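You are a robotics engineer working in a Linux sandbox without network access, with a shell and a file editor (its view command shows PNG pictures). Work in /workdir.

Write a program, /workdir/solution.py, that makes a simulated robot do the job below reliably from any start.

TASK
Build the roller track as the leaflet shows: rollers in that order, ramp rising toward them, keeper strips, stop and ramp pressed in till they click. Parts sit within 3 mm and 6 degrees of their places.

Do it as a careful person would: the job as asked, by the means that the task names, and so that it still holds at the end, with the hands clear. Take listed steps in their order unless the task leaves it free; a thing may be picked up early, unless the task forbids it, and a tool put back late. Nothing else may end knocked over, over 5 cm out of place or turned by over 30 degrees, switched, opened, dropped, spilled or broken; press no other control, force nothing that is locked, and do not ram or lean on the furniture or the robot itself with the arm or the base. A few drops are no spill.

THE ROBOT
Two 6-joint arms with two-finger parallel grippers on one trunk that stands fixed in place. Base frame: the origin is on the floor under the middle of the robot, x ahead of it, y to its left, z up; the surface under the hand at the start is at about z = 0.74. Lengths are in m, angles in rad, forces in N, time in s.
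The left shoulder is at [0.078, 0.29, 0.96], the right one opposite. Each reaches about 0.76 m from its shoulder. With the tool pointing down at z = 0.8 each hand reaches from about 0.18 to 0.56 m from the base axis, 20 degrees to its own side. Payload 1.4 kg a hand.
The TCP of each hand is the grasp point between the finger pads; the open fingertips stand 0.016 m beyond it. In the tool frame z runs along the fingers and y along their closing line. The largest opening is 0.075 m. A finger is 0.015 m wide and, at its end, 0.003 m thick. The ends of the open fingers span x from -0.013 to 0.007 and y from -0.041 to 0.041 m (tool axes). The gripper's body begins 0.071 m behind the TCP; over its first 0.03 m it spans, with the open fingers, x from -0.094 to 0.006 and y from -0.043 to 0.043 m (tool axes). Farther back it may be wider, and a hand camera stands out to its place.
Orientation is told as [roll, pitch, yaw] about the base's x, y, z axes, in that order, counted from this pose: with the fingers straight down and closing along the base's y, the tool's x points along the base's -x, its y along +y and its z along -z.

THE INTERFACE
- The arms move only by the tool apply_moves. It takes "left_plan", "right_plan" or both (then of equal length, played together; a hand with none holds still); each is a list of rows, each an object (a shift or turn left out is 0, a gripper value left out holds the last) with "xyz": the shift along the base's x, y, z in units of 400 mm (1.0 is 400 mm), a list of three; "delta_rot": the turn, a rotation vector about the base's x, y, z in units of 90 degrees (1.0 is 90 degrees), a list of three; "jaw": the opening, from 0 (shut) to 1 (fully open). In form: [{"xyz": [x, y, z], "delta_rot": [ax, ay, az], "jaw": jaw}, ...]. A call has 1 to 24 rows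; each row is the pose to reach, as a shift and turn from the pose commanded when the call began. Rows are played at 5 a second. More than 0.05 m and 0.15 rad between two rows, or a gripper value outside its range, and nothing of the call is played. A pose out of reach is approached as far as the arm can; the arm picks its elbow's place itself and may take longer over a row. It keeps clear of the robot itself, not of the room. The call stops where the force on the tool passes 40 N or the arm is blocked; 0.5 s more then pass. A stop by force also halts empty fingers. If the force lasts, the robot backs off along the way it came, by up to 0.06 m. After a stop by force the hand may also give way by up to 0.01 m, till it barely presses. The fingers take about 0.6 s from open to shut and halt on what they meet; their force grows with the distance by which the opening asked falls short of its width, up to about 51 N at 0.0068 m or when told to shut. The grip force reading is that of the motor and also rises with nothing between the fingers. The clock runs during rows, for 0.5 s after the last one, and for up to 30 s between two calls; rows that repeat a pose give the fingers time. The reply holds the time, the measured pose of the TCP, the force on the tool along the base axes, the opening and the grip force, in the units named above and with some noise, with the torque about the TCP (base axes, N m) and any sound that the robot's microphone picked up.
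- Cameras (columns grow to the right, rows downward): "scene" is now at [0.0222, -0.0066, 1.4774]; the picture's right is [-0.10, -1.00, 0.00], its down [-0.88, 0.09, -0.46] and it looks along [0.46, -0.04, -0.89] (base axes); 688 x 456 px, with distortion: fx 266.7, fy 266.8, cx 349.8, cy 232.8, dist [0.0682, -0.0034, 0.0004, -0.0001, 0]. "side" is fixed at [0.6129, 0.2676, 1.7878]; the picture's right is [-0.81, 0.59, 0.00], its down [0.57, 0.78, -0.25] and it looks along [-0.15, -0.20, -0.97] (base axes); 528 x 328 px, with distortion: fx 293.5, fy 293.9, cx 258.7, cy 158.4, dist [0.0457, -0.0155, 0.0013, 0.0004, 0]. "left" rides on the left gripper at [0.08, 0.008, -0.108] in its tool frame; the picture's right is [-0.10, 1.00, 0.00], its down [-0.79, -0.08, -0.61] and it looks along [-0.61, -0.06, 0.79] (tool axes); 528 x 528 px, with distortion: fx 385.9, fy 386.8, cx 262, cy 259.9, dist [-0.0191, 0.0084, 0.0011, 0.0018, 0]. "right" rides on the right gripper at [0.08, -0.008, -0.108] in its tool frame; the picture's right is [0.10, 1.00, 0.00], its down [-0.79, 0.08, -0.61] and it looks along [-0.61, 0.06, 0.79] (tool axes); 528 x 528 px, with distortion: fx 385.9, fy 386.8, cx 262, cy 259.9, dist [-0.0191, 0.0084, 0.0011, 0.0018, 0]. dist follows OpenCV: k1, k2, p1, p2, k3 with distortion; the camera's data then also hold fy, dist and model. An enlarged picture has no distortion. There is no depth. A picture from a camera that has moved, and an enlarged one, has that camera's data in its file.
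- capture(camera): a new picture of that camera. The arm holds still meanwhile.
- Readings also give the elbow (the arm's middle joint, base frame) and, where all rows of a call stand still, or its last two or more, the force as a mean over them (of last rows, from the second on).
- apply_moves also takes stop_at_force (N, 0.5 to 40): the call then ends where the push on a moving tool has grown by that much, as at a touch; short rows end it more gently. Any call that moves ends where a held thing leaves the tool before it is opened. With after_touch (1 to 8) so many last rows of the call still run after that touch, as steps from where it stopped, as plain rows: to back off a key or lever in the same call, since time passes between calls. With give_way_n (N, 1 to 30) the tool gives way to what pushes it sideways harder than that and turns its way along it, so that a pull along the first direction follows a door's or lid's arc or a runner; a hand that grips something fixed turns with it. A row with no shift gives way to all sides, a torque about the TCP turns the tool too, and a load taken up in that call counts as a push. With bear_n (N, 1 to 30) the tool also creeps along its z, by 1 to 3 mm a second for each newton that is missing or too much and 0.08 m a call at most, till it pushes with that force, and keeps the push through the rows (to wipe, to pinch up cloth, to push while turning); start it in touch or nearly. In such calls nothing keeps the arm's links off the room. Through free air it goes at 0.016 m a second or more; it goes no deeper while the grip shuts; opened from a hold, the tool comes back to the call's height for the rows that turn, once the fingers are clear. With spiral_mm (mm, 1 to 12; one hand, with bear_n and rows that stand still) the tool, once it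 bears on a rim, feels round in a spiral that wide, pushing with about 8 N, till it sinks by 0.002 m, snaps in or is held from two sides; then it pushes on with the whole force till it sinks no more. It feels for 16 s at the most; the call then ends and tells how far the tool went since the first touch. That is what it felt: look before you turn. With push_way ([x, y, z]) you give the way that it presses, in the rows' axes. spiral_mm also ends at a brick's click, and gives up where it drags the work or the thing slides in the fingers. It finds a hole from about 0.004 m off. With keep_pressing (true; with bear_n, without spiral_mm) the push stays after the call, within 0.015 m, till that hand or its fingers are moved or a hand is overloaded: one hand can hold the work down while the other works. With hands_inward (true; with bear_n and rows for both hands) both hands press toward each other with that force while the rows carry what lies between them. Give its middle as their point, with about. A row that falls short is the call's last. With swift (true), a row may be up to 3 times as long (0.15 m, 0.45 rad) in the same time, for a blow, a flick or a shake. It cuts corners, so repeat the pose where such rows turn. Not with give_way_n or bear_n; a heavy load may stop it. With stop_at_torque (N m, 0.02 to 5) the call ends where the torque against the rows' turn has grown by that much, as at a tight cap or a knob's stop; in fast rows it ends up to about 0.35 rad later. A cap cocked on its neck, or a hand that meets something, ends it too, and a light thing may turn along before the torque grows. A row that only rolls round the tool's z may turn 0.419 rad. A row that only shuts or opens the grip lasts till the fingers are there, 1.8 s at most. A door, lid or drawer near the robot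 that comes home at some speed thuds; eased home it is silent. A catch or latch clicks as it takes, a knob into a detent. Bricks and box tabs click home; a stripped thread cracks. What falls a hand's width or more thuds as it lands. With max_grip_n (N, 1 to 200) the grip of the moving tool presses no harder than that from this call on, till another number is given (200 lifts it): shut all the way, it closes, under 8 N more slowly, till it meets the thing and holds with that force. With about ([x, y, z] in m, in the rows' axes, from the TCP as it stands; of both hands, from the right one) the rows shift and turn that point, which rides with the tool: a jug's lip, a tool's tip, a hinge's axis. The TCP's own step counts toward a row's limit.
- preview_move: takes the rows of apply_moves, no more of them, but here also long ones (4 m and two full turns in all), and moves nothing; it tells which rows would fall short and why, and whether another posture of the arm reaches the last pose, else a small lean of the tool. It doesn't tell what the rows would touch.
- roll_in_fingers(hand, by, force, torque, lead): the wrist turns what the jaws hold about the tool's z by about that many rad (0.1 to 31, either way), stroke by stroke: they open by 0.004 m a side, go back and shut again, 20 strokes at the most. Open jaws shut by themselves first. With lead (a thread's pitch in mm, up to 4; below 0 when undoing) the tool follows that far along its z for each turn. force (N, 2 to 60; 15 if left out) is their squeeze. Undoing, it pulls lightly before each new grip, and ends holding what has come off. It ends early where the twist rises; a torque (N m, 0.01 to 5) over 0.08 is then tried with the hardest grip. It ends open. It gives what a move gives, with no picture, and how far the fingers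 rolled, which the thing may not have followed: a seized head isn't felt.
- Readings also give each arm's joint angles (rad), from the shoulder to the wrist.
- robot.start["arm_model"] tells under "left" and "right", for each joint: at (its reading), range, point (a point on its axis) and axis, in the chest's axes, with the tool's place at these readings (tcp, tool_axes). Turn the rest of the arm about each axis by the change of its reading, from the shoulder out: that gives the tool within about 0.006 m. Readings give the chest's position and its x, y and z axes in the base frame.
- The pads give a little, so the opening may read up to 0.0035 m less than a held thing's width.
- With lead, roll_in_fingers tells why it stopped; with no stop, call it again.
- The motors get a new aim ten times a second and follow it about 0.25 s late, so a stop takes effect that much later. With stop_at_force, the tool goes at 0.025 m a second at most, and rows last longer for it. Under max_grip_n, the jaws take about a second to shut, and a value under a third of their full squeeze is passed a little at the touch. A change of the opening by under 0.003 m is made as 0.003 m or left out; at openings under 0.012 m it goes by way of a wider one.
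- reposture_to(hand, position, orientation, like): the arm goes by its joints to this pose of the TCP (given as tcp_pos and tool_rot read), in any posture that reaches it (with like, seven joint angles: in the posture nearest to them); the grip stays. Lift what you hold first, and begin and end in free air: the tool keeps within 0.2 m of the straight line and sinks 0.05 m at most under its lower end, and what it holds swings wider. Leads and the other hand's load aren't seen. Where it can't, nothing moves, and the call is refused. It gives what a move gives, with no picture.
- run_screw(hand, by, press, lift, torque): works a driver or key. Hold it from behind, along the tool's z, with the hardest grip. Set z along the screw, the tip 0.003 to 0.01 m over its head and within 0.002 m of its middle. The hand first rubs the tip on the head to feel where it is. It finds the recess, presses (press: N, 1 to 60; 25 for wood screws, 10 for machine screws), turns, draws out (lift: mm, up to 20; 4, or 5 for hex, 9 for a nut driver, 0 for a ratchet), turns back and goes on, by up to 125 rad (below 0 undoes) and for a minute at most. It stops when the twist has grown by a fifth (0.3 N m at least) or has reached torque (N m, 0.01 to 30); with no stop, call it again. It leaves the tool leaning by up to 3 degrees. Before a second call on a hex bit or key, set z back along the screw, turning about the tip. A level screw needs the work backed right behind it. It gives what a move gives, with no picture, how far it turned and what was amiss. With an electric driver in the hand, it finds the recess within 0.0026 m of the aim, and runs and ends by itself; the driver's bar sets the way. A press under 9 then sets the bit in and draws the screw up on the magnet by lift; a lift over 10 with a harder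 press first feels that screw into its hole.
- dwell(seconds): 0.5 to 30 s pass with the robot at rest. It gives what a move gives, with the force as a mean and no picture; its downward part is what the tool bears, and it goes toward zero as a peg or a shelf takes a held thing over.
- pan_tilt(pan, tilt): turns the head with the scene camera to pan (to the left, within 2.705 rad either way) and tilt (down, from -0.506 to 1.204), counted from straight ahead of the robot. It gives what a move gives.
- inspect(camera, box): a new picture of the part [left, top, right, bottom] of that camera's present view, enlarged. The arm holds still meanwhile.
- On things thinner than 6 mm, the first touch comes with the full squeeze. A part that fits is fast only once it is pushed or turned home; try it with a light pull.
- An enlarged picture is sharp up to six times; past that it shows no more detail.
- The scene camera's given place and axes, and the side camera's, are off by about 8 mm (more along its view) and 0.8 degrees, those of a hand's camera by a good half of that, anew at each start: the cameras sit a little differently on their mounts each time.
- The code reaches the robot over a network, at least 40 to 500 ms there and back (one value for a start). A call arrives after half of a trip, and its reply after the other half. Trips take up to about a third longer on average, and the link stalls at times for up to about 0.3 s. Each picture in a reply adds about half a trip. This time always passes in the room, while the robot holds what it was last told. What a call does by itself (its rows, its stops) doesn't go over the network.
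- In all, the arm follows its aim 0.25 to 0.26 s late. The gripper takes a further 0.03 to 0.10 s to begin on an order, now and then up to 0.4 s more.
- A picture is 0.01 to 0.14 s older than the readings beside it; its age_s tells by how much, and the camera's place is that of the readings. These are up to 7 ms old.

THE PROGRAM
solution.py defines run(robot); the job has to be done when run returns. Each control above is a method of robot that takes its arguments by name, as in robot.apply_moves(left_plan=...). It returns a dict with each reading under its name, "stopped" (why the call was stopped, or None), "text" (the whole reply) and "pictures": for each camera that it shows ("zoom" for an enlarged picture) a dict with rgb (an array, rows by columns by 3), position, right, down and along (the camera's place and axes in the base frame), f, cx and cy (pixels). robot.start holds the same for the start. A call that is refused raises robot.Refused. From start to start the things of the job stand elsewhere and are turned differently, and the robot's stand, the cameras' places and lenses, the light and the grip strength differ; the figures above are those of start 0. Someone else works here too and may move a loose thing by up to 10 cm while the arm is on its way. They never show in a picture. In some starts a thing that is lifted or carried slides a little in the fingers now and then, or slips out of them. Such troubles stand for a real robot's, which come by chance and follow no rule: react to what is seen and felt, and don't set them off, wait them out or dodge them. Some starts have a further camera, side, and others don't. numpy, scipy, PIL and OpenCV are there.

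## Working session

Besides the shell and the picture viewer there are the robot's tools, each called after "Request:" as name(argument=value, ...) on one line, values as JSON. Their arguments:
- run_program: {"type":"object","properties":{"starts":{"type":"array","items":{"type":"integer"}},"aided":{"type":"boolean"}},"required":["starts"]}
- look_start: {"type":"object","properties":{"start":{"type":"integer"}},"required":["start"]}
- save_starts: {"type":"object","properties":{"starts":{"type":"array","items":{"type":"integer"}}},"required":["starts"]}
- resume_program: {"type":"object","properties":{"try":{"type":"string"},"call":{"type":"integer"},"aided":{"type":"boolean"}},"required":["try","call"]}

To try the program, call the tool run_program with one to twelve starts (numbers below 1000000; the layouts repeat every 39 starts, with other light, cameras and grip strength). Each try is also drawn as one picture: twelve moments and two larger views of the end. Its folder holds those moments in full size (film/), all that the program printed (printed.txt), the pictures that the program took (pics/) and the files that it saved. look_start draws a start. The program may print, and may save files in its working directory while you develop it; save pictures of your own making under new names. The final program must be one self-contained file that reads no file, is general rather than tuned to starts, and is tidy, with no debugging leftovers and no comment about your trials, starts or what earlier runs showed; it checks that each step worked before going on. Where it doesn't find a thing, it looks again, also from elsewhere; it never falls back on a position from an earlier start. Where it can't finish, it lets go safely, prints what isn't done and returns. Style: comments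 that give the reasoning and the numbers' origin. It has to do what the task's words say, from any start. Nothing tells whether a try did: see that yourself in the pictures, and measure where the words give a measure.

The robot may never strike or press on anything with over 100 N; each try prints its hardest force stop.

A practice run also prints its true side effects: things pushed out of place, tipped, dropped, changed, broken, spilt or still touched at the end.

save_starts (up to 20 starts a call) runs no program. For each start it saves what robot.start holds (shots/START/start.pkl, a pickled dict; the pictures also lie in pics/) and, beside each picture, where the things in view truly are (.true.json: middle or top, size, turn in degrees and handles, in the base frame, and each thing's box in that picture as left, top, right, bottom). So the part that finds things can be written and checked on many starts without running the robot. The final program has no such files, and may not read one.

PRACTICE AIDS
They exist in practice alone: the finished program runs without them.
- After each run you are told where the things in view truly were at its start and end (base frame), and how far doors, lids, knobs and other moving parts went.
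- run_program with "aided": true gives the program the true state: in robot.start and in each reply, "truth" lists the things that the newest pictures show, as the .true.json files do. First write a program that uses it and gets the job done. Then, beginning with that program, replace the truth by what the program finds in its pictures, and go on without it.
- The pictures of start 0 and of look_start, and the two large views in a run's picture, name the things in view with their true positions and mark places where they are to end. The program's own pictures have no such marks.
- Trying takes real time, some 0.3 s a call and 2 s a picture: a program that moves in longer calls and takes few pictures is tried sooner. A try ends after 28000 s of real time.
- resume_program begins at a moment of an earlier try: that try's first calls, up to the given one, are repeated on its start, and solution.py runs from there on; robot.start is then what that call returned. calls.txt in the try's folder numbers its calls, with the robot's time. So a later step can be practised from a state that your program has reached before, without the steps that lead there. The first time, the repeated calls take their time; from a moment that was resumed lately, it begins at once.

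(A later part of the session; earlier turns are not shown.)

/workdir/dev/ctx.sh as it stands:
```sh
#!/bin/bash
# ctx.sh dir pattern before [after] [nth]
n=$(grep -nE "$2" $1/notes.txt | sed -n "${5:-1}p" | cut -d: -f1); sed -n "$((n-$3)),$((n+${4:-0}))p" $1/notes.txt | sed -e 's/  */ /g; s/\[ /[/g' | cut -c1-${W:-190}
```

View /workdir/runs/055_start3028/film.png

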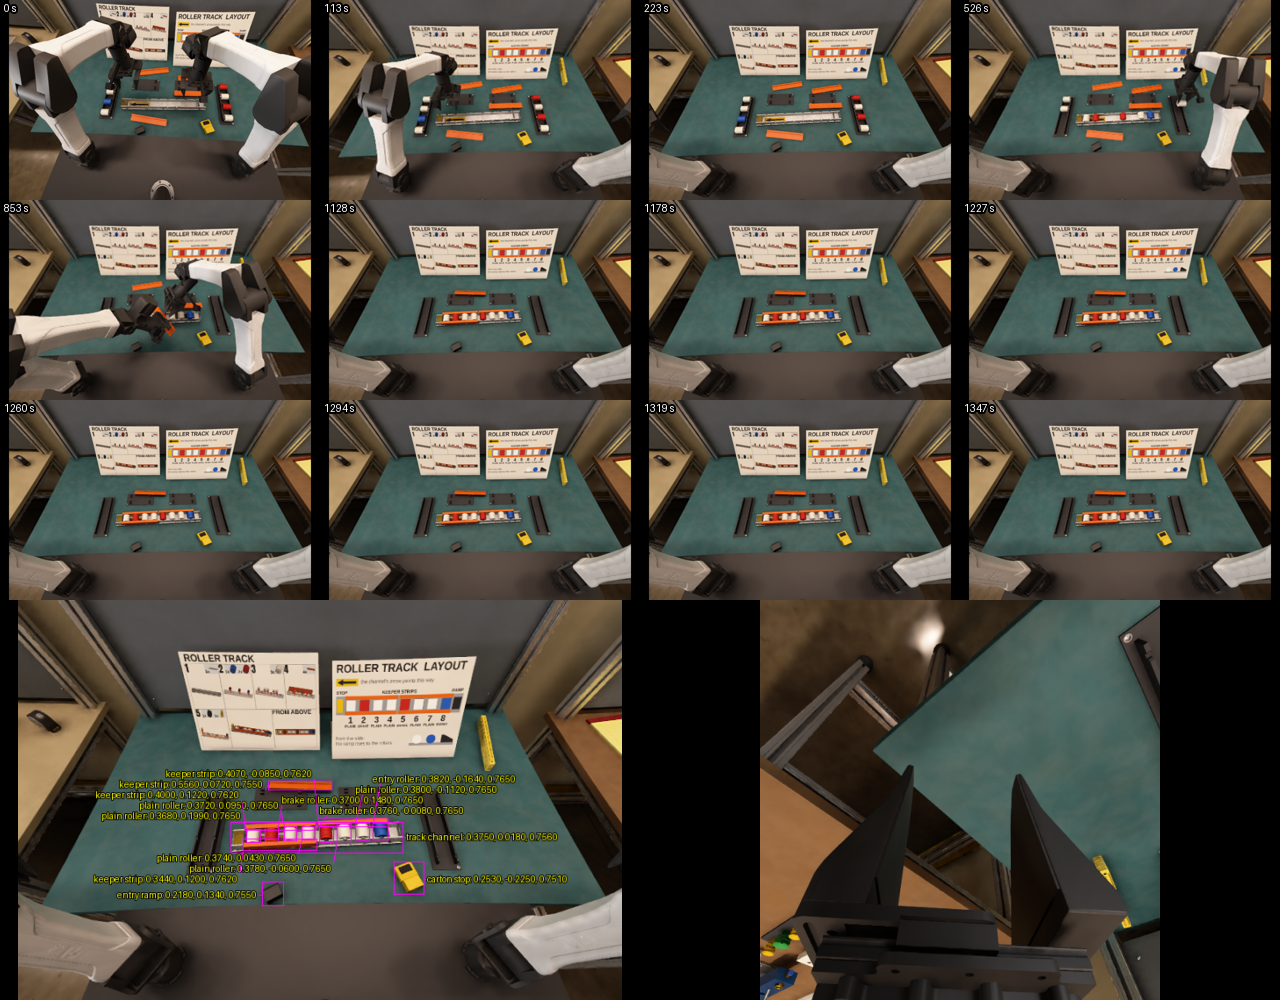

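```bash
cd /workdir; cat src/65_plan.py src/62_grasps.py
```

```text
# ---------------------------------------------------------------- planning

NEVER = 1000.0
TIP_COSTS = np.array([NEVER, 8, 3, 1.2, 0.5, 0.1, 0])  # by the number of MARGINS kept
BODY_COSTS = np.array([NEVER, NEVER, 8, 4, 1.5, 0.4, 0])
SPARE = 0.008  # the fingers open this much wider than the part
STAND_OFF = 0.09  # from this far back a hand comes to take a part from the other
HAND_HULL = make_gripper(FULL_GAP).hull


def carried(T, P):
    """The points P (n, 3), or a set for each pose, moved by each of the poses T."""
    return P @ T[:, :3, :3].transpose(0, 2, 1) + T[:, None, :3, 3]


def reach_costs(arm, T, gap):
    leeway = arm.leeway(T, np.minimum(gap, FULL_GAP))
    slant = np.arccos(np.clip(-T[..., 2, 2], -1, 1))
    costs = np.where(leeway > 0.06, 3 * np.clip(1 - leeway / 0.3, 0, 1) ** 2 + slant ** 2, NEVER)
    for bad in arm.shunned:
        costs += 3 * (np.linalg.norm((T - bad) * [0.08, 0.08, 0.08, 1], axis=(-2, -1)) < 0.03)
    return costs


def over_mat(T, width):
    """Which of the tool poses keep the hand off the mat."""
    fingers = ONE_FINGER.hull + np.multiply.outer(width / 2, Y)[:, None]
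    P = np.concatenate([fingers, fingers * [1, -1, 1], np.broadcast_to(PALM.hull, (len(T),) + PALM.hull.shape)], 1)
    return (carried(T, P)[..., 2] + np.where(P[..., 2] > -0.012, 1.5, -5) * MM).min(1) > TABLE


def hand_costs(arm, terrain, T, width, spare=SPARE):
    """What it costs the arm to stand at the poses T and to open and shut there."""
    costs = reach_costs(arm, T, width + spare) + NEVER * ~over_mat(T, width + spare)
    tip = np.tile(FINGER_POINTS[:, 2] > -0.012, 2)
    for step in ("body", "open", "shut"):
        i = np.flatnonzero(costs < NEVER)
        points = BODY_POINTS if step == "body" else finger_points(width[i] + spare * (step == "open"))
        room = terrain.room(carried(T[i], points))
        cost = BODY_COSTS[room] if step == "body" else np.where(tip, TIP_COSTS[room], BODY_COSTS[room]) / 2
        costs[i] += cost.max(1, initial=0) + NEVER * (cost >= NEVER / 2).any(1)
    return costs


FIELD_LOW, FIELD_STEP = np.array([-0.125, -0.09, -0.23]), 0.003


@cache
def hand_field(gap_mm):
    """Distances from a hand, in a grid round it."""
    free = np.ones((88, 61, 93), bool)
    free[tuple(np.round((make_gripper(gap_mm * MM).skin(0.003) - FIELD_LOW) / FIELD_STEP).astype(int).T)] = False
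    return (distance_transform_edt(free) * FIELD_STEP).astype(np.float32)


@cache
def taking_hands(shape):
    """The grasps by which a part can be taken from the other hand, and for each the points of the
    taking hand and of its way in."""
    g = GRASPS[shape]
    takers = np.flatnonzero(g.square & (g.width < 0.02 if shape is STRIP else True))
    P = np.concatenate([finger_points(g.width[takers] + k * SPARE)[:, k::9] for k in (0, 2)], 1)
    body = np.broadcast_to(BODY_POINTS[::4], (len(P),) + BODY_POINTS[::4].shape)
    P = np.concatenate([P, P[:, P[0, :, 2] > 0] - 0.03 * UP, body], 1)
    return takers, carried(g.at[takers], P).astype(np.float32)


@cache
def meeting_costs(shape, held, width):
    """What each of those grasps costs while the first hand holds the part. held: that tool pose, flattened."""
    field, back = hand_field(round((width + SPARE) / MM)), inv(np.reshape(held, (4, 4)))
    takers, points = taking_hands(shape)
    at = points @ (back[:3, :3].T / FIELD_STEP).astype(np.float32)
    at = (at + ((back[:3, 3] - FIELD_LOW) / FIELD_STEP + 0.5).astype(np.float32)).astype(np.int32)
    room = field.ravel()[np.ravel_multi_index(np.moveaxis(at, -1, 0), field.shape, mode="clip")].min(1)
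    # The robot refuses to move once the middle of one camera is within about 45 mm of the other hand.
    T = back @ GRASPS[shape].at[takers]
    cameras = T[:, :3, :3] @ CAMERA + T[:, :3, 3], np.einsum("ni,nij->nj", CAMERA - T[:, :3, 3], T[:, :3, :3])
    room = np.minimum(room, np.minimum(*map(PALM.gap, cameras)) - 0.048)
    return np.where(room > 0.008, 2 * np.clip(1 - room / 0.025, 0, 1), NEVER)


def meeting_places(kind, nearest):
    """Poses in which one hand can offer a part to the other, well above the mat, from that x on."""
    tips = [(pitch, roll) for pitch in (0, -22, 22) for roll in (-45, 45, -20, 20, -70, 70)] + [(0, 0)]
    for x, yaws in ((max(0.32, nearest), (0, 25, -25, 70, -70)), (max(0.39, nearest + 0.02), (0, 45, -45, 90))):
        for yaw in yaws:
            for pitch, roll in tips:
                for spin in range(0, 360, 180 if kind is KEEPER else 90):
                    R = rot_z(yaw * DEG) @ rot_y(pitch * DEG) @ rot_x(roll * DEG) @ rot_z(spin * DEG)
                    yield pose(R, [x, 0, TABLE + 0.12 + 0.07 * abs(np.sin(pitch * DEG))] - R @ kind.middle)


def fingertips_on(arm, spot, leans=(0, 20, 30, 40, 48, -20, -35, -48)):
    """Tool poses that put the lowest corner of the shut fingertips on the spot, or their flat ends if upright."""
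    away, tips = heading(spot - arm.shoulder[:3, 3]), ONE_FINGER.hull[ONE_FINGER.hull[:, 2] > 0]
    tips = np.vstack([tips, tips * [1, -1, 1]])
    turns = [rot_z(away + side * DEG) @ rot_y(-lean * DEG) @ rot_z(spin * DEG) @ DOWN
             for lean in leans for side in (0, 25, -25, 60, -60)[:5 if lean else 1] for spin in range(0, 360, 30)]
    return np.array([pose(R, spot - R @ tips[tips @ R[2] < (tips @ R[2]).min() + 0.5 * MM].mean(0)) for R in turns])


def trailed(kind, T, spot, pull):
    """The poses through which a part at T goes when pulled at a spot. A strip's far end follows like a trailer."""
    poses = []
    tail = apply(T, [-0.095 * np.sign((spot - T[:3, 3]) @ T[:3, 0]), 0, 0.013])
    for step in np.linspace(0, 1, 7)[1:]:
        there = spot + step * pull
        turn = wrap(heading(tail - there) - heading(tail - spot)) if kind is KEEPER else 0.0
        poses.append(shift(*there) @ pose(rot_z(turn)) @ shift(*-spot) @ T)
    return np.array(poses)


class Dragging:
    """Plans how to pull a part, with the shut fingertips pressed on it, to where a hand can take it."""

    PULLS = [length * rot_z(a)[0] for length in (0.025, 0.045, 0.07, 0.1) for a in np.arange(16) * np.pi / 8]

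    def __init__(self, bench, part, seat):
        self.bench, self.part, self.seat, self.grasps = bench, part, seat, GRASPS[part.shape]
        self.rest, self.owners, g = bench.terrain(part), np.zeros(GRID, np.uint8), self.grasps
        for k, thing in enumerate([t for t in bench.things if t is not part and t.seat is None], 1):
            self.owners[raise_to(np.zeros(GRID, np.float32), thing.shape, thing.T) > 0] = k
        # The grasps that keep clear of the mat do so wherever the part is pulled.
        usable = np.flatnonzero(over_mat(part.T @ g.at, g.span + SPARE))
        self.usable = usable[np.argsort(g.cost[usable])][::1 + len(usable) // 400]
        self.good = self.usable[g.cost[self.usable] < g.cost[self.usable].min(initial=NEVER) + 4]
        cradled = part.kind.round and any(map(part.lies_at, cradles(bench.fixtures)))
        held_fast = cradled or part.lies_at(bench.channel.T @ seat)
        self.cost, self.way = (NEVER, None) if held_fast or not len(usable) else self.best()

    def spots(self, T):
        """Where the part can be pressed on: a strip near its ends, the others in the middle."""
        kind, top = self.part.kind, raise_to(np.zeros(GRID, np.float32), self.part.shape, T)
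        spots = apply(T, [(-0.085, 0, 0.013), (0.085, 0, 0.013)] if kind is KEEPER else [kind.middle])
        return np.c_[spots[:, :2], top[cell(spots)]]

    def rubbing(self, P):
        """How many of the points come within 2 mm of anything, and how many lie inside each thing."""
        room = self.rest.room(P)
        return np.r_[(room < 3).sum(), np.bincount(self.owners[cell(P[room < 1])], minlength=len(PLACES) + 6)[1:]]

    def pulls(self, T, spot):
        """The pulls that lead no nearer to the mat's edge; each with the pose after it, and with a cost if the
        part rubs more than now. Near that edge a strip is not pushed end on, since it may swerve."""
        kind, skin, overhang = self.part.kind, self.part.kind.skin[::4], self.rest.overhang
        start = apply(T, skin)
        rubbing, on_mat, tail = self.rubbing(start), self.bench.mat[cell(start)].mean(), start.mean(0) - spot
        lengthwise = [length * unit(T[:3, 0] * [1, 1, 0]) for length in (0.05, -0.05, 0.1, -0.1) if kind is KEEPER]
        for pull in self.PULLS + lengthwise:
            poses = trailed(kind, T, spot, pull)
            P = carried(poses, skin)
            near, *inside = np.maximum([self.rubbing(points) - rubbing for points in P], 0).max(0)
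            rub = 12 * (near > 0) + near / 10 + 0.6 * sum(inside)
            risky = kind is KEEPER and unit(pull) @ unit(tail) > 0.5 and overhang(start - 0.05 * X).any()
            risky |= overhang(P).max() > overhang(start).max() + 0.004
            if rub < 40 and not risky and self.bench.mat[cell(P[-1])].mean() >= min(on_mat, 0.9):
                yield pull, poses[-1], rub

    def lack(self, T):
        """How far the good grasps are from being within reach; it shows the way when one pull isn't enough."""
        tools, spans = T @ self.grasps.at[self.good], self.grasps.span[self.good]
        return min(np.maximum(0.25 - arm.leeway(tools, spans), 0).min() for arm in self.bench.arms)

    def taking_cost(self, T):
        g, i = self.grasps, self.usable
        return min((g.cost[i] + hand_costs(arm, self.rest, T @ g.at[i], g.span[i])).min() for arm in self.bench.arms)

    def hands(self, spot):
        """For each arm that can put its fingertips on the spot: its best tool poses, and their costs."""
        for arm in self.bench.arms:
            tools = fingertips_on(arm, spot)
            costs = self.hand_costs(arm, tools)
            best = np.argsort(costs)[:min(24, (costs < NEVER).sum())]
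            if len(best):
                yield arm, tools[best], costs[best]

    def hand_costs(self, arm, tools):
        return hand_costs(arm, self.rest, shift(0, 0, 0.004) @ tools, np.zeros(len(tools)), 0)

    def ways(self, T):
        """Each pull on the part at T: its cost, and arm, tool pose, pull and the part's pose after it."""
        for spot in self.spots(T):
            hands = list(self.hands(spot))
            for pull, end, rub in self.pulls(T, spot) if hands else ():
                costs = [(own + self.hand_costs(arm, shift(*pull) @ tools), arm, tools) for arm, tools, own in hands]
                cost, arm, tools = min(costs, key=lambda c: c[0].min())
                # It leads nowhere to go back to where it has lain, or to repeat a pull that failed.
                again = any(far < 0.015 and turn < 5 * DEG
                            for far, turn in (apart(end, was) for was in self.part.trail))
                if cost.min() < NEVER:
                    effort = 2 + 0.4 * cost.min() + 10 * norm(pull) + rub + 20 * again
                    yield effort, (arm, tools[cost.argmin()], pull, end)

    def best(self):
        """The cost of the pulls, four at most, that end with the part easiest to take; and the first of them."""
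        starts, best = [(0.0, self.part.T, None)], (NEVER, None)
        for depth in range(4):
            ends = [(spent + cost, way[3], first or way) for spent, T, first in starts for cost, way in self.ways(T)]
            ends.sort(key=lambda end: end[0] + 30 * self.lack(end[1]))
            for spent, T, first in ends[:20] + ends[20::1 + len(ends) // 25]:
                best = min(best, (spent + self.taking_cost(T), first), key=lambda b: b[0])
            note(" drag depth", depth, len(ends), "%.1f" % best[0])
            if best[0] < 14 + 8 * depth:
                break
            starts = []
            for end in ends:
                if len(starts) < 5 and all(np.dot(apart(end[1], other[1]), (1, 0.1)) > 0.04 + 0.02 * depth
                                           for other in starts):
                    starts.append(end)
        return best


def goal_costs(arm, terrain, T, width):
    """From an upright hand the camera sees best whether a part lies over its place."""
    return hand_costs(arm, terrain, T, width, SPARE / 2) + 8 * (1 + T[:, 2, 2])


def rough_costs(bench, kind, parts, seats):
    """What it costs to bring each of the parts to each of the seats, with no other part in the way."""
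    g, terrain = GRASPS[kind.shape], bench.terrain(*bench.parts)
    goals = [bench.channel.T @ moved(seat, FITS[kind.shape].drop * UP) for seat in seats]
    takes = np.array([[hand_costs(arm, terrain, p.T @ g.at, g.span) + g.cost + 1 for arm in bench.arms] for p in parts])
    puts = np.array([[np.min([goal_costs(arm, terrain, T @ twin @ g.held, g.width) for twin in kind.twins], axis=0)
                      for arm in bench.arms] for T in goals])
    straight = (takes[:, None] + puts).min((2, 3))
    passed = (takes.min(2)[:, None] + puts.min(2)[:, ::-1]).min(2) + (NEVER if kind.round else 8)
    there = [[p.lies_at(bench.channel.T @ seat) for seat in seats] for p in parts]
    return np.where(there, 0.0, np.minimum(np.minimum(straight, passed), 30.0))


class Plan:
    """The cheapest ways to get a part to one of its goals: straight, by setting it down and taking
    it anew, or from hand to hand. A stop on the way is (what, the part's pose there, cost)."""

    def __init__(self, bench, part, seat):
        self.bench, self.arms, self.part, self.seat = bench, bench.arms, part, seat
        self.grasps, self.terrain = GRASPS[part.shape], bench.terrain(part)
        goal = bench.channel.T @ moved(seat, FITS[part.shape].drop * UP)
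        self.stops = [("goal", goal @ twin, 0.0) for twin in part.kind.twins]
        self.takers = self.onward = None
        # From a strip's goal to where its way in begins.
        self.backward = bench.channel.T @ slanted(seat, *WAY_IN[0]) @ shift(*-seat[:3, 3]) @ inv(bench.channel.T)

    def widen(self):
        """Takes in the stops on the way, for up to two changes of grip."""
        g, kind = self.grasps, self.part.kind
        self.stops += [("rest", T, 5.0) for T in self.bench.resting_places(self.part, self.terrain)]
        if not kind.round:
            self.stops += [("air", T, 5.0) for T in meeting_places(kind, self.bench.inland[0, 0])]
        self.takers = i = taking_hands(self.part.shape)[0]
        # For each arm, stop and taking grasp: the cost from there on.
        self.onward = np.full((2, len(self.stops), len(i)), NEVER)
        there = [self.stop_costs(k, g.held[i], g.width[i]) for k in (0, 1)]
        for _ in range(2):
            self.onward = np.array([c + g.cost[i] + self.to_go(k, g.held[i], g.width[i], c).min(0)
                                    for k, c in enumerate(there)])

    def stop_costs(self, k, held, widths):
        """What it costs arm k to stand at each stop, with each of these grasps."""
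        arm, rows = self.arms[k], []
        for what, T, cost in self.stops:
            tools = T @ held
            if what == "air":
                wrist = carried(tools, -WRIST_TO_TCP[None])[:, 0] - apply(T, self.part.kind.middle)
                low = carried(tools, HAND_HULL)[..., 2].min(1) < TABLE + 0.07
                crossed = wrist[:, 1] * SIDE[arm.hand] < 0.02  # each wrist stays on its own side of the part
                costs = reach_costs(arm, tools, widths + 3 * SPARE) + NEVER * (low | crossed)
                i = np.flatnonzero(costs < NEVER)
                costs[i] += NEVER * (arm.leeway(tools[i] @ shift(0, 0, -STAND_OFF), widths[i] + 3 * SPARE) < 0)
                rows.append(cost / 2 + costs)
            elif what == "rest":
                rows.append(cost / 2 + hand_costs(arm, self.terrain, tools, widths, SPARE / 2))
            else:
                leeway = arm.leeway(self.backward @ tools, widths) if self.part.kind is KEEPER else 1.0
                way_in = np.interp(leeway, (-0.3, 0.03, 0.25), (40, 2, 0))
                rows.append(goal_costs(arm, self.terrain, tools, widths) + way_in)
        return np.array(rows)

    def to_go(self, k, held, widths, there=None):
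        """For each stop and each of these grasps of arm k, the cost of all that remains if that stop is next."""
        total = self.stop_costs(k, held, widths) if there is None else there.copy()
        if self.stops[-1][0] == "air":
            meet = np.array([meeting_costs(self.part.shape, tuple(T.ravel()), w) for T, w in zip(held, widths)])
        for s, (what, _, _) in enumerate(self.stops):
            if what == "rest":
                total[s] += self.onward[:, s].min()
            elif what == "air":
                good = self.onward[1 - k, s] < NEVER
                total[s] += (meet[:, good] + self.onward[1 - k, s, good]).min(1, initial=NEVER)
        return total

    def first_step(self):
        """From where the part lies: the cost of the whole way, the arm that takes it, and the grasp."""
        g, best = self.grasps, (NEVER, None, None)
        for k, arm in enumerate(self.arms):
            costs = hand_costs(arm, self.terrain, self.part.T @ g.at, g.span) + g.cost + NEVER * (g.cost >= LOOSE)
            i = np.argsort(costs)[:min((costs < NEVER).sum(), 250)]
            if len(i):
                costs = costs[i] + self.to_go(k, g.held[i], g.width[i]).min(0)
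                best = min(best, (costs.min(), arm, i[costs.argmin()]), key=lambda b: b[0])
        if best[0] > 6 and self.onward is None:  # a stop on the way costs that much at least
            self.widen()
            return self.first_step()
        return best

    def next_stop(self, arm):
        """For the part as the arm now holds it: what comes next (None: nothing will do), the part's pose
        there, and the other hand's grasp."""
        # Fingers that hold a roller too deep land on the walls, and it drops the last bit.
        k, held = self.arms.index(arm), inv(arm.grip) @ shift(0, 0, -0.003 * self.part.kind.round)
        total = self.to_go(k, held[None], np.array([arm.width]))[:, 0]
        if total.min() > 8 and self.onward is None:
            self.widen()
            return self.next_stop(arm)
        what, T, _ = self.stops[total.argmin()]
        note("next", what, "cost %.1f" % total.min(), np.round(T[:3, 3], 3))
        if total.min() >= NEVER or what != "air":
            return what if total.min() < NEVER else None, T, None
        costs = meeting_costs(self.part.shape, tuple(held.ravel()), arm.width) + self.onward[1 - k, total.argmin()]
        return what, T, self.takers[costs.argmin()]


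class Detour(Plan):
    """For a part that lies so that no grasp leads on to its seat: any grasp will do to get it to the free mat."""

    def first_step(self):
        g = self.grasps = ACROSS_DRUM if self.part.kind.round else self.grasps
        costs = np.array([hand_costs(arm, self.terrain, self.part.T @ g.at, g.span) + g.cost for arm in self.arms])
        k, i = np.unravel_index(costs.argmin(), costs.shape)
        return costs[k, i], self.arms[k] if costs[k, i] < NEVER else None, i

    def next_stop(self, arm):
        return None, None, None


# ---------------------------------------------------------------- ways to hold a part

X, Y = np.eye(3)[:2]
LOOSE = 20.0  # the added cost of a hold in which a part tends to twist; it only serves to shift that part


def tool_on(point, closing, approach, tilt=0, depth=0):
    """A tool pose whose fingers lie over a point and end `depth` beyond it (mm), tilted about the closing line."""
    approach = rot(closing * tilt * DEG) @ approach
    return pose(np.c_[np.cross(closing, approach), closing, approach], (point + depth * approach) * MM - TIP * approach)


def grasp(held, width, cost, at=None, span=None):
    """held: the tool's pose in the part's frame, with the part flat to the pads and `width` mm wide.
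    A grasp from askew begins `at` another pose, where the part spans more. cost: how poor a hold it is."""
    return held, width * MM, cost, held if at is None else at, (span or width) * MM


def fits_hand(kind, held, width):
    """Whether the part keeps off the palm, and touches the fingers only where they are to take it."""
    P = apply(inv(held), kind.skin[::4])
    beside = np.c_[P[:, 0], np.abs(P[:, 1]) - width / 2, P[:, 2]]
    return PALM.gap(P[::2]).min() > 0.006 and ONE_FINGER.gap(beside[beside[:, 1] > MM]).min(initial=1.0) > 0


class Grasps:
    """A table of grasps, each also with the hand turned half round, and on each of the part's twins."""

    def __init__(self, kind, rows):
        table = [(twin @ held @ flip, width, cost, twin @ at @ flip, span)
                 for held, width, cost, at, span in rows for flip in EITHER_WAY
                 if fits_hand(kind, held @ flip, width) for twin in kind.twins]
        keys = np.round([np.r_[row[3][:3].ravel(), row[1]] for row in table], 5) + 0.0
        table = [table[i] for i in np.unique(keys, axis=0, return_index=True)[1]]
        self.held, self.width, self.cost, self.at, self.span = [np.array(column) for column in zip(*table)]
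        self.square = np.abs(self.at - self.held).max((1, 2)) < 0.03
        if kind is CARTON_STOP:  # the camera can't tell how it has swung if it sees it from straight above or below
            self.cost += 3 * (np.abs(unit((self.held @ MOUNTS["left"])[:, :3, 3] - kind.middle)[:, 2]) > 0.93)


def roller_grasps():
    """By its end faces, above the hubs. That centres it in the one direction in which it fits tightly."""
    for above, cost in ((9.5, 0), (11.5, 0.6)):
        yield grasp(tool_on(above * UP, Y, -UP), 40, cost)


def fallen_roller_grasps():
    """Across the drum. One that stands on end is taken aslant, so that the hand can lay it flat."""
    for tilt in range(-60, 61, 20):
        for along in (0, 10, -10):
            yield grasp(tool_on(along * Y, X, -UP, tilt, 3), 36.2, abs(along) / 10)


def standing_strip_grasps():
    """Across the head, at the places that come to lie between two rollers."""
    for x in (0, 52, -52):
        for tilt in range(-30, 31, 10):
            for depth, lean in ((8.5, 0), (6, 0), (6, 10), (6, 20)):
                point, R = np.array([x, 0, 38 - depth]), rot_x(lean * DEG)
                cost = (tilt / 30) ** 2 + abs(x) / 100 + (8.5 - depth) / 3 + lean / 4
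                yield grasp(tool_on(point, Y, -UP, tilt), 13.2, cost,
                            tool_on(point, R @ Y, R @ -UP, tilt), 13.2 + lean / 8)


def lying_strip_grasps():
    """From the head's top to the web's edge, or to the step under the head.

    Many strips lie beyond the reach of an upright hand. Fingertips that end at different heights
    lean the hand; and a tilted hand that comes from askew turns the strip toward the robot.
    """
    ways = [(0, web, head, (web + 2) / 2 * (web > -2) + (head + 1) / 4 * (head > -1))
            for web, head in ((-3, -3), (-1.5, -1.5), (-1.2, -5), (0.3, -5), (-1.2, 1.5), (0.3, 0.3))]
    ways += [(30, 3, 3 - 8 * np.tan(lean * DEG), 4 + lean / 10 + LOOSE * (lean > 25)) for lean in (15, 25, 33, 40)]
    for x in range(-80, 81, 20):
        for tilt in (0, -15, 15, -30, 30, 45, -45):
            for z, low, top, cost in ways:
                # A tilted fingertip ends in a corner, 6 mm from its middle.
                tip = np.array([x, (low + top) / 2 + 6 * np.sin(abs(tilt) * DEG), (38 + z) / 2])
                closing = unit([0, top - low, 38 - z])
                axes = np.array([closing, np.cross(closing, -X)])
                for askew in (0, 15, 28)[:3 if abs(tilt) >= 30 and top > 0 and z == 0 else 1]:
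                    R = rot_y(-askew * np.sign(tilt) * DEG)
                    more = (tilt / 30) ** 2 + (x / 70) ** 2 + askew / 3 + LOOSE * (askew > 0)
                    yield grasp(tool_on(tip, *axes, tilt), 38 - z, cost + more, tool_on(tip, *axes @ R.T, tilt),
                                (38 - z) / np.cos(askew * DEG) + 24 * np.tan(askew * DEG))


def stop_grasps():
    for tilt in range(0, 181, 15):
        for z in (50, 60):
            yield grasp(tool_on(z * UP, Y, -UP, tilt, 7), 50, 0.3 + (z - 50) / 30)
        if tilt >= 90:
            yield grasp(tool_on(12 * UP, Y, -UP, tilt, 7), 43.2, 0.8)
    for tilt in range(0, 91, 15):
        yield grasp(tool_on(56 * UP, X, -UP, tilt, 7), 20.8, 0)


def ramp_grasps():
    for tilt in range(-180, 180, 15):
        for point, cost in (((0, 0, 18), 0), ((-3, 0, 29), 0.4), ((0, 0, 10), 0.4)):
            yield grasp(tool_on(np.array(point), Y, -UP, tilt, 6), 43.2, cost)
        for z, cost in ((18, 0), (26, 0.4)):
            yield grasp(tool_on(z * UP, X, -UP, tilt, 5), 29.2, cost)
    # By as much as stands out of its pocket, in case it has to come out again.
    yield grasp(tool_on(30 * UP, X, -UP, 0, 5), 29.2, 3)
    yield grasp(tool_on(np.array([-6, 0, 36]), Y, -UP, 0, 4), 43.2, 4)


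GRASPS = {kind.shape: Grasps(kind, rows) for kind, rows in (
    (ROLLERS["white"], roller_grasps()), (KEEPER, [*standing_strip_grasps(), *lying_strip_grasps()]),
    (CARTON_STOP, stop_grasps()), (ENTRY_RAMP, ramp_grasps()))}
ACROSS_DRUM = Grasps(ROLLERS["white"], fallen_roller_grasps())


class Fitting:
    """How a part goes into its seat, by heights over that seat (mm). rim: where it can first catch;
    drop: where it is let go; deep: from here on it finds its way alone; top: where it is pressed."""

    def __init__(self, rim, drop, deep, top=0.0):
        self.rim, self.drop, self.deep, self.top = np.array([rim, drop, deep, top]) * MM


def slanted(seat, back, beside, high, lean=2, slant=5, skew=0):
    """Where a strip is on its way in, in the channel's frame: that far off its seat, and turned that much from it
    (mm, degrees). It leans out a little, so that it meets the wall with its lower edge."""
    along, out = np.sign(seat[:2, 3])
    R = rot_z(along * out * skew * DEG) @ rot_y(-along * slant * DEG) @ rot_x(-out * lean * DEG)
    return pose(R, seat[:3, 3] + np.array([along * back, out * (beside + 100 * skew * DEG), high]) * MM)


# The lower end passes the wall's top 4 mm outside of it, and lies against it before it meets the lip.
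WAY_IN = (10, 8.5, 51, 0), (10, -2.5, 20, 2), (10, -2.5, 11, 2)
FITS = {ROLLER: Fitting(14, 0, 2.5), STRIP: Fitting(29, 5, 9, 39),
        STOP: Fitting(29, 4, 12, 71), RAMP: Fitting(29, 10, 14, 40.5)}
```

```bash
cd /workdir; cat src/90_job.py src/25_parts.py
```

```text
# ---------------------------------------------------------------- the job

MOST_STAGES, MOST_TROUBLES = 80, 30  # a smooth job takes about 20 stages
SETBACKS = (Trouble, ValueError, IndexError, cv2.error)  # an odd picture may also upset a computation


class Lost(Trouble):
    """A part is nowhere to be seen."""


class Job:
    def __init__(self, robot):
        self.bench = Bench(robot)
        self.handler = Handler(self.bench)
        self.doubted = []  # seats in which a part would not go home
        self.pops = 0  # those that have been seen to
        self.failures = {}  # by part

    def undone(self, places=PLACES):
        sitting = [self.bench.sitting(seat) for _, seat in places]
        return [place for place, part in zip(places, sitting) if not (part and (part.fast or part.kind.round))]

    def prepare(self):
        """The fixtures are the yardstick for the arms, so none may move while they are measured."""
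        for _ in range(3):
            self.bench.survey()
            if self.bench.calibrate() and not self.bench.review():
                return
        raise Trouble("the hands' cameras don't make out the bench")

    def choices(self, places):
        """Shares the parts out among the places; gives the pairs of part and seat in the order to try them."""
        bench, ranked = self.bench, []
        for kind in dict.fromkeys(kind for kind, _ in places):
            # A seated roller may have to move on, to free the only notch that another one can be brought to.
            parts = [p for p in bench.parts if p.kind is kind and (p.seat is None or kind.round)]
            seats = [seat for k, seat in places if k is kind and (kind.round or not bench.sitting(seat))]
            if not parts or not seats:
                continue
            costs = rough_costs(bench, kind, parts, seats)
            costs += 5 * (costs > 0) * np.array([[p.seat is not None] for p in parts])
            for i, j in zip(*linear_sum_assignment(costs)):
                part, seat, cost = parts[i], seats[j], costs[i, j]
                others = [p for p in bench.parts if p is not part and p in bench.things]
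                if bench.sitting(seat) is part:
                    continue
                # Rollers that need a free notch on their way go first. Of the strips, the standing ones
                # are in the way of the others, and so is one that lies on another.
                rank = -cost if kind.round else cost - 30 * part.T[2, 2] - 1000 * (part.middle[2] - TABLE)
                rank += 20 * self.failures.get(part, 0) - 500 * (cost == 0) - 1000 * (part not in bench.things)
                place = apply(bench.channel.T @ seat, kind.middle)
                ranked.append((rank + 200 * any(norm(p.middle - place) < 0.02 for p in others), part, seat))
        if not ranked:
            raise Lost("a part is missing")
        return [choice[1:] for choice in sorted(ranked, key=lambda choice: choice[0])]

    def plan_for(self, choices):
        """A plan that brings one of the parts to its seat, or else one that makes a part easier to take."""
        bench = self.bench
        for part, seat in choices:
            plan = Plan(bench, part, seat)
            if part not in bench.things or plan.first_step()[1]:
                return plan
        for part, seat in choices:
            # What has been tried in vain counts against either way.
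            detour = Detour(bench, part, seat)
            cost = detour.first_step()[0] + 5 * self.failures.get(part, 0)
            if cost > 12:  # dragging takes that much at least
                dragging = Dragging(bench, part, seat)
                if dragging.way and dragging.cost + 1.5 * len(part.trail) < cost:
                    return dragging
            if cost < NEVER or part.lies_at(bench.channel.T @ seat):
                return detour
        raise Trouble(f"no hand reaches the {choices[0][0].kind.name}")

    def press_home(self, part):
        """One that doesn't snap is pressed harder and at other spots. If it lies low and still stays silent,
        it was home before, given that a snap is unaccounted for or that putting it in anew hasn't helped."""
        link, heights = self.bench.link, []
        for along, limit in zip((0, 0.052, -0.052) if part.kind is KEEPER else (0, 0), (33, 37, 37)):
            part.fast, high = self.handler.press(part, along, limit)
            heights.append(high)
            note("pressed", part.fast, "%.1f" % (high * 1e3), truth(part.kind.name.split()[-1], part.middle))
            if part.fast:
                return
        heard = link.snaps - link.pops > sum(other.fast for other in self.bench.seated)
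        part.fast = np.abs(heights).max() < 0.004 and (heard or any(seat is part.seat for seat in self.doubted))
        if not part.fast:
            self.doubted.append(part.seat)
            part.seat = None
            raise Trouble(f"the {part.kind.name} doesn't click")

    def stage(self, places):
        """One stage of work on these places."""
        bench = self.bench
        for arm in bench.arms:
            # A part is taken anew if its hold has failed twice, and put by if its turn is over.
            if arm.held and (self.failures.get(arm.held, 0) % 3 == 2 or arm.held.kind not in dict(places)):
                self.handler.put_away(arm)
                bench.review()
        for _, seat in self.undone(places):
            if bench.sitting(seat) and not any(arm.held for arm in bench.arms):
                return self.press_home(bench.sitting(seat))
        choices = self.choices(places)
        choices = [(part, seat) for part, seat in choices if part not in bench.things or bench.astray(part)] or choices
        plan = self.plan_for(choices)
        part, seat = plan.part, plan.seat
        part.seat, snaps = None, bench.link.snaps
        try:
            if isinstance(plan, Dragging):
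                return self.handler.drag(plan)
            there = self.handler.move(plan, all(seat is not other for other in self.doubted))
        except Trouble:
            self.failures[part] = self.failures.get(part, 0) + 1
            raise
        if there:
            part.seat, part.fast = seat, bench.link.snaps > snaps and not part.kind.round
            bench.move_channel(bench.channel.T)
            note("SEATED", part.kind.name, "t %.0f" % bench.link.last["time_s"], truth(part.kind.name.split()[-1], part.middle), truth("channel"))

    def work(self):
        troubles, upset = 0, False
        for _ in range(MOST_STAGES):
            try:
                if upset:
                    self.handler.get_clear()
                    self.bench.review()
                    upset = False
                if self.bench.link.pops > self.pops:  # the sound doesn't tell which part came out
                    self.pops = self.bench.link.pops
                    for part in self.bench.seated:
                        part.fast = False
                    self.bench.review()
                places = next((step for step in STEPS if self.undone(step)), None)
                if places is None:
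                    return
                self.handler.trying = None
                self.stage(places)
                if not self.undone(places):  # a look at the whole before the next step
                    self.bench.review()
                    checkpoint(self.bench, "step%d" % [s is places for s in STEPS].index(True))
            except SETBACKS as trouble:
                note("TROUBLE", trouble if isinstance(trouble, Trouble) else traceback.format_exc())
                troubles, upset = troubles + (6 if isinstance(trouble, Lost) else 1), True
                if troubles > MOST_TROUBLES:
                    raise
                print("Setback:", trouble)

    def leave(self):
        """Hands empty and clear of the work."""
        with suppress(Trouble):
            if any(arm.held or arm.T[2, 3] < TABLE + 0.1 for arm in self.bench.arms):
                self.handler.get_clear()
        for arm in self.bench.arms:
            with suppress(Trouble):
                if arm.held:
                    self.handler.put_away(arm)
                self.bench.park(arm)


def run(robot):
    job = Job(robot)
    try:
        job.prepare()
        checkpoint(job.bench, "cal")
        job.work()
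    except SETBACKS as trouble:
        print("Gave up:", trouble)
    finally:
        job.leave()
    undone = job.undone()
    print("Not done: " + ", ".join(kind.name for kind, _ in undone) if undone else "The roller track is built.")

# The parts' sizes, in mm, are measured from enlarged pictures of them.
# Channel frame: origin on the mat under its middle, the arrow points along -x.
NOTCHES = (np.arange(8) - 3.5) * 52


def make_channel():
    s = Shape()
    s.solid(box(-240, 240, -34, 34, 0, 3))
    top = [(-240, 32)]
    for x in NOTCHES:
        top += [(x - 6, 32), (x - 3.4, 29), (x - 3.4, 22), (x + 3.4, 22), (x + 3.4, 29), (x + 6, 32)]
    top.append((240, 32))
    ends = [[(-240, 0), (-240, 32)]]
    for x in NOTCHES:
        ends += [[(x - 3.4, 0), (x - 3.4, 29), (x - 6, 32)], [(x + 3.4, 0), (x + 3.4, 29), (x + 6, 32)]]
    ends.append([(240, 0), (240, 32)])
    for k in (1, -1):
        s.solid(np.array([[x, k * y, z] for x in (-240, 240)
                          for y, z in ((31, 0), (31, 11), (32.4, 14), (34, 14), (34, 0))], float))
        s.solid(box(-240, 240, 22 * k, 25 * k, 0, 22))
        for a, b in zip(ends[::2], ends[1::2]):
            s.solid(prism(a + b, 22 * k, 25 * k))
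        for y in (22 * k, 25 * k):
            # Short edges are all that fixes the place along the channel, so they weigh more.
            for (x0, z0), (x1, z1) in zip(top, top[1:]):
                s.line((x0, y, z0), (x1, y, z1), 1.0 if abs(x1 - x0) > 10 else 2.0)
            s.line((-240, y, 3), (240, y, 3), 0.6)
        for x, z in top:
            s.line((x, 22 * k, z), (x, 25 * k, z), 2.0)
        s.line((-240, 34 * k, 14), (240, 34 * k, 14))
        s.line((-240, 32.4 * k, 14), (240, 32.4 * k, 14), 0.4)
        s.line((-240, 34 * k, 0), (240, 34 * k, 0), 0.3)
        for x in (-206, 0, 206):  # roofed blocks in the groove; a strip goes between two of them
            s.solid(prism([(x - 2, 0), (x - 2, 17), (x, 21), (x + 2, 17), (x + 2, 0)], 25 * k, 31 * k))
        for x in (-240, 240):
            s.path([(x, k * y, z) for y, z in ((34, 0), (34, 14), (32.4, 14))])
            s.path([(x, k * y, z) for y, z in ((31, 3), (25, 3), (25, 32))], 2.0)
            s.line((x, 22 * k, 32), (x, 22 * k, 24), 2.0)
    for x0 in (-240, -213, 204, 237):
        s.solid(box(x0, x0 + 3, -22, 22, 0, 24))
        for x in (x0, x0 + 3):
            s.line((x, -22, 24), (x, 22, 24), 1.5)
            s.line((x, -22, 3), (x, 22, 3), 1.0 if abs(x) < 240 else 0.0)
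    s.path([(-200, -15, 3.2), (-200, 15, 3.2), (-80.3, 15, 3.2), (-80.3, -15, 3.2), (-200, -15, 3.2)])
    return s.done()


def make_roller():
    """Origin in its middle, axle along y."""
    s = Shape()
    s.body(drum(18.08, -20, 20, 24), 1.0, 0.3)
    s.solid(drum(7, -21.5, 21.5, 8))
    s.body(drum(3, -24, 24, 8), 0.0, 0.3)
    return s.done()


def make_strip():
    """Origin under the middle of the web, length along x, head up."""
    s = Shape()
    s.body(box(-101, 101, -2.6, 2.6, 0, 30), 0.9, 0.4)
    s.body(box(-101, 101, -6.6, 6.6, 30, 38), 0.9, 0.4)
    s.edges = [np.r_[e[:13], e[13:] * (1 if abs(e[3] - e[0]) > 0.1 else 3)] for e in s.edges]
    return s.done()


def make_stop():
    """Origin under the middle of the foot; a rubber pad on each face."""
    s = Shape()
    s.body(box(-11.5, 11.5, -21.6, 21.6, 0, 29.2), 0.5, 0.4)
    # The head's lower edges don't show against the foot.
    s.body(box(-9.5, 9.5, -25, 25, 29.2, 70), 3.6, 0.2, lambda a, b: max(a[2], b[2]) > 30)
    s.solid(box(-10.4, 10.4, -17, 17, 45.6, 64))
    for x in (-10.4, 10.4):
        s.path([(x, y, z) for y, z in ((-17, 45.6), (17, 45.6), (17, 64), (-17, 64), (-17, 45.6))], 0.7)
    s.edges = [np.r_[e[:13], e[13:] * (1.5 if abs(e[3] - e[0]) > 0.005 else 1)] for e in s.edges]
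    return s.done()


def make_ramp():
    """Origin under its middle, the high side facing -x."""
    s = Shape()
    s.body(prism([(-14.6, 0), (14.6, 0), (14.6, 29.7), (-14.6, 41)], -21.6, 21.6), 0.7, 0.35)
    return s.done()


RACK_SEATS = [(x, 0, 23) for x in (-99, -33, 33, 99)]
HOLDER_SLOTS = (-25, 25)


def make_rack(full):
    """The rollers lie across it."""
    s = Shape()
    s.body(box(-130, 130, -36.1, 36.1, 0, 4), 0.8, 0.2)
    for k in (1, -1):
        s.body(box(-115, 115, 22 * k, 27 * k, 4, 26), 0.0, 0.3)
    for seat in RACK_SEATS * full:
        s.body(drum(18.08, -20, 20, 24) + seat, 1.0, 0.2)
    return s.done()


def make_holder():
    s = Shape()
    s.body(box(-42.2, 42.2, -85.3, 85.3, 0, 4), 0.8, 0.2)
    for x in HOLDER_SLOTS:
        for j, k in ((1, 1), (1, -1), (-1, 1), (-1, -1)):
            s.body(box(x + 3.4 * j, x + 8.8 * j, 54 * k, 66 * k, 4, 15.5), 0.7, 0.4)
    return s.done()


CHANNEL, ROLLER, STRIP, STOP, RAMP = make_channel(), make_roller(), make_strip(), make_stop(), make_ramp()
RACK, FULL_RACK, HOLDER = make_rack(False), make_rack(True), make_holder()

# A finger's sections in the tool frame: z, x from, x to, y from, y to (y from the pad's plane).
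FINGER = [(15.8, -7, 5.7, 0, 2.7), (-12.5, -30.6, 7, 0.8, 6.6), (-34, -56, 8.1, 1.8, 14.4),
          (-48, -95, 8.7, 2.4, 23), (-71, -95, 9.3, 2.8, 23)]
TIP = FINGER[0][0] * MM
FULL_GAP = 0.075


def make_gripper(gap):
    """Fingers, body, motor and camera. Its edges are the fingers' outline as their own camera sees it."""
    s = Shape()
    g = gap / 2 / MM
    for k in (1, -1):
        cuts = [[[x, k * (g + y), z] for x in (x0, x1) for y in (y0, y1)] for z, x0, x1, y0, y1 in FINGER]
        for a, b in zip(cuts, cuts[1:]):
            s.solid(np.array(a + b))
        s.path([(x, k * (g + y), z) for x, y, z in ((-7, 0, 15.8), (5.7, 0, 15.8), (5.7, 2.7, 15.8))], 2.0)
        s.path([(x, k * (g + y), z) for x, y, z in ((5.7, 2.7, 15.8), (7, 6.6, -12.5), (9.1, 22.1, -55.3))])
        s.path([(x, k * (g + y), z) for x, y, z in ((-7, 0, 15.8), (-30.6, 0.8, -12.5), (-39, 1.3, -22.6))])
    s.solid(box(-95, 9, -43, 43, -88, -61))
    s.solid(drum(32, -200, -88, 8)[:, [0, 2, 1]] - [44, 0, 0])
    s.solid(box(9, 108, -22, 22, -140, -98))  # the camera on its rod
    return s.done()
```

```bash
cd /workdir; W=220 dev/ctx.sh runs/055_start3028 "the held thing left" 22 30; cat dev/at.py
```

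```text
SEATED keeper strip t 1036 [([0.399, 0.123, 0.763], -88.0, 0)] [([0.375, 0.018, 0.756], -88.0, 0)]
press keeper strip left 0.0 [0. 0. -1.]
 settle left 0 [0.5 1.2 -1.4] 0.39
 channel 0.71 [1.3 -0.1 0.3 0.5 0.3 -0.3]
 settle left 1 [-0.6 -0.4 -1.4] 0.21
 touch [-0.4 -0.3 -0.2] [-0.7 0.5 6.2]
 press 11 [-1.1 -0.4 -1.6] [1.8 0.1 13.8]
 press 18 [-1.7 -0.6 -3.1] [1.1 0.5 20.4]
 >> 557 apply_moves heard: snap
 press 25 [-4.4 0.4 -6.6] [3.1 0.5 27.4]
pressed True -0.2 [([0.4, 0.122, 0.762], -88.0, 0)]
pick keeper strip left cost 9.1 [0.632 0.108 0.745] w38 tip[60 -1 19] dir[-0.26 -0.97 0. ] lean0
 settle left 0 [-0.1 0.8 0.3] 0.37
 loose keeper strip [0.91 0.53 0.91 0.92] 0.92 [-0.2 -0.6 -0.2] [-0.4 2.3 -2.6] up 7.8
 #89 loose call 564
 settle left 1 [0.5 0.6 1.6] 0.48
 down [-0.5 -0.1 5.2] [-1.8 2.8 6.5] open 58
 gap 36.7 of 38.0 force 51
 held 0.73 gap 36.7 [0.2 -0.3 1.4 1.8 -0.2 -0.7]
 #90 held call 571
next air cost 6.9 [0.32 0.013 0.847]
to right w13 tip[0 0 30] dir[0. 0. -1.] lean0
 >> 573 apply_moves stopped in row 6 (left hand): the held thing left the tool; the commanded pose is now the measured one
TROUBLE stopped in row 6 (left hand): the held thing left the tool; the commanded pose is now the measured one
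 regained [-0.2 -0.4 0.3 0. 0. 0. ]
 channel again [0.75 0.75 0.54 0.55] [-0.8 -0.9 0. -0. -0. -0.1]
 review [('blu*', 0.71), ('red*', 0.85), ('red*', 0.54), ('whi*', 0.85), ('whi*', 0.8), ('whi*', 0.75), ('whi*', 0.73), ('whi*', 0.69), ('kee*', 0.73), ('kee*', 0.89), ('kee*', 0.93), ('kee+', 0.56), ('sto', 0.87), ('ram
 #91 view call 587
TROUBLE no hand reaches the keeper strip
 channel again [0.75 0.75 0.54 0.55] [-0.8 -0.9 0. -0. -0. -0.1]
 review [('blu*', 0.71), ('red*', 0.85), ('red*', 0.54), ('whi*', 0.85), ('whi*', 0.8), ('whi*', 0.75), ('whi*', 0.73), ('whi*', 0.69), ('kee*', 0.73), ('kee*', 0.89), ('kee*', 0.93), ('kee', 0.69), ('sto', 0.87), ('ram'
 #92 view call 595
TROUBLE no hand reaches the keeper strip
 channel again [0.74 0.75 0.54 0.56] [-0.8 -0.9 0. -0. -0. -0.1]
 review [('blu*', 0.71), ('red*', 0.85), ('red*', 0.54), ('whi*', 0.85), ('whi*', 0.8), ('whi*', 0.75), ('whi*', 0.73), ('whi*', 0.69), ('kee*', 0.73), ('kee*', 0.89), ('kee*', 0.93), ('kee', 0.66), ('sto', 0.85), ('ram'
 #93 view call 603
TROUBLE no hand reaches the keeper strip
 channel again [0.74 0.74 0.55 0.56] [-0.8 -0.9 0. -0. -0. -0.1]
 review [('blu*', 0.71), ('red*', 0.85), ('red*', 0.54), ('whi*', 0.85), ('whi*', 0.8), ('whi*', 0.75), ('whi*', 0.73), ('whi*', 0.69), ('kee*', 0.73), ('kee*', 0.89), ('kee*', 0.93), ('kee', 0.66), ('sto', 0.86), ('ram'
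 #94 view call 611
TROUBLE no hand reaches the keeper strip
 channel again [0.75 0.74 0.54 0.55] [-0.8 -0.9 0. -0. -0. -0.1]
 review [('blu*', 0.71), ('red*', 0.85), ('red*', 0.54), ('whi*', 0.85), ('whi*', 0.8), ('whi*', 0.75), ('whi*', 0.73), ('whi*', 0.69), ('kee*', 0.73), ('kee*', 0.89), ('kee*', 0.93), ('kee', 0.68), ('sto', 0.88), ('ram'
 #95 view call 619
TROUBLE no hand reaches the keeper strip
 channel again [0.75 0.75 0.55 0.56] [-0.8 -0.9 0. -0. 0. -0.1]
 review [('blu*', 0.71), ('red*', 0.85), ('red*', 0.54), ('whi*', 0.85), ('whi*', 0.8), ('whi*', 0.75), ('whi*', 0.73), ('whi*', 0.69), ('kee*', 0.73), ('kee*', 0.89), ('kee*', 0.93), ('kee', 0.68), ('sto', 0.87), ('ram'
 #96 view call 627
TROUBLE no hand reaches the keeper strip
 channel again [0.75 0.75 0.54 0.55] [-0.8 -0.9 0. -0. -0. -0.1]
 review [('blu*', 0.71), ('red*', 0.85), ('red*', 0.54), ('whi*', 0.85), ('whi*', 0.8), ('whi*', 0.75), ('whi*', 0.73), ('whi*', 0.69), ('kee*', 0.73), ('kee*', 0.89), ('kee*', 0.93), ('kee', 0.68), ('sto', 0.87), ('ram'
 #97 view call 635
TROUBLE no hand reaches the keeper strip
# exec: at(dir,idx) -> bench as it was at that kept picture (offline)
exec(open('/workdir/dev/lib.py').read())
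import gzip,functools
NOTES=[]; LOG=[{}]
def note(*a): NOTES.append(' '.join(str(x) for x in a))
def keep(*a,**k): pass
def mmdeg(T): return np.round(log_pose(T)*([1e3]*3+[1/DEG]*3),1)
def describe(k,i):
    g=k if isinstance(k,Grasps) else GRASPS[k.shape]; H=g.held[i]; A=g.at[i]
    return 'w%.0f tip%s dir%s lean%.0f'%(g.width[i]*1e3,np.round(apply(H,[0,0,TIP])*1e3).astype(int),np.round(H[:3,2],2),apart(A,H)[1]/DEG)
class Fake:
    Refused=KeyError
    def __init__(s): s.start=dict(pickle.load(open('/workdir/shots/0/start.pkl','rb')))
FAKE=Fake()
@functools.lru_cache(2)
def logof(d): return pickle.load(open(d+'/log.pkl','rb'))['log'],pickle.load(gzip.open(d+'/cp_cal.pkl','rb'))
def put(a,T,gap):
    R=chain(a.hand,a.angles_for(T))[0]; L=a.link.last=dict(a.link.last)
    L[a.hand+'_tcp_pos']=R[:3,3]; L[a.hand+'_tool_rot']=Rotation.from_matrix(R[:3,:3]@DOWN.T).as_euler('xyz'); L[a.hand+'_finger_gap']=gap; a.aim=R
def at(d,i):
    L,S=logof(d); l=L[i]; st=l['state']; b=Bench(FAKE); b.__dict__.update(S['rest']); b.inland=inland_of(b.mat)
    b.fixtures=[Thing(KINDS[n],T) for n,T in st['fixtures']]; b.parts=[Thing(KINDS[n],T) for n,T,_ in st['parts']]
    for p,(_,_,s) in zip(b.parts,st['parts']): p.seat=s
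    for a,d,s in zip(b.arms,S['arms'],st['arms']):
        a.fault=d['fault']; put(a,s['T'],s['gap']); a.held=None if s['held'] is None else b.parts[s['held']]; a.grip,a.meant,a.width=s['grip'],s['meant'],s['width']
        if a.held: a.held.T=a.T@a.grip
    return b,l
def sight(b,l):
    a=b.arms[HANDS.index(l['hand'])]; p=unkeep(l); a.look=lambda rows=None:p
    return Sight(b,a)
```

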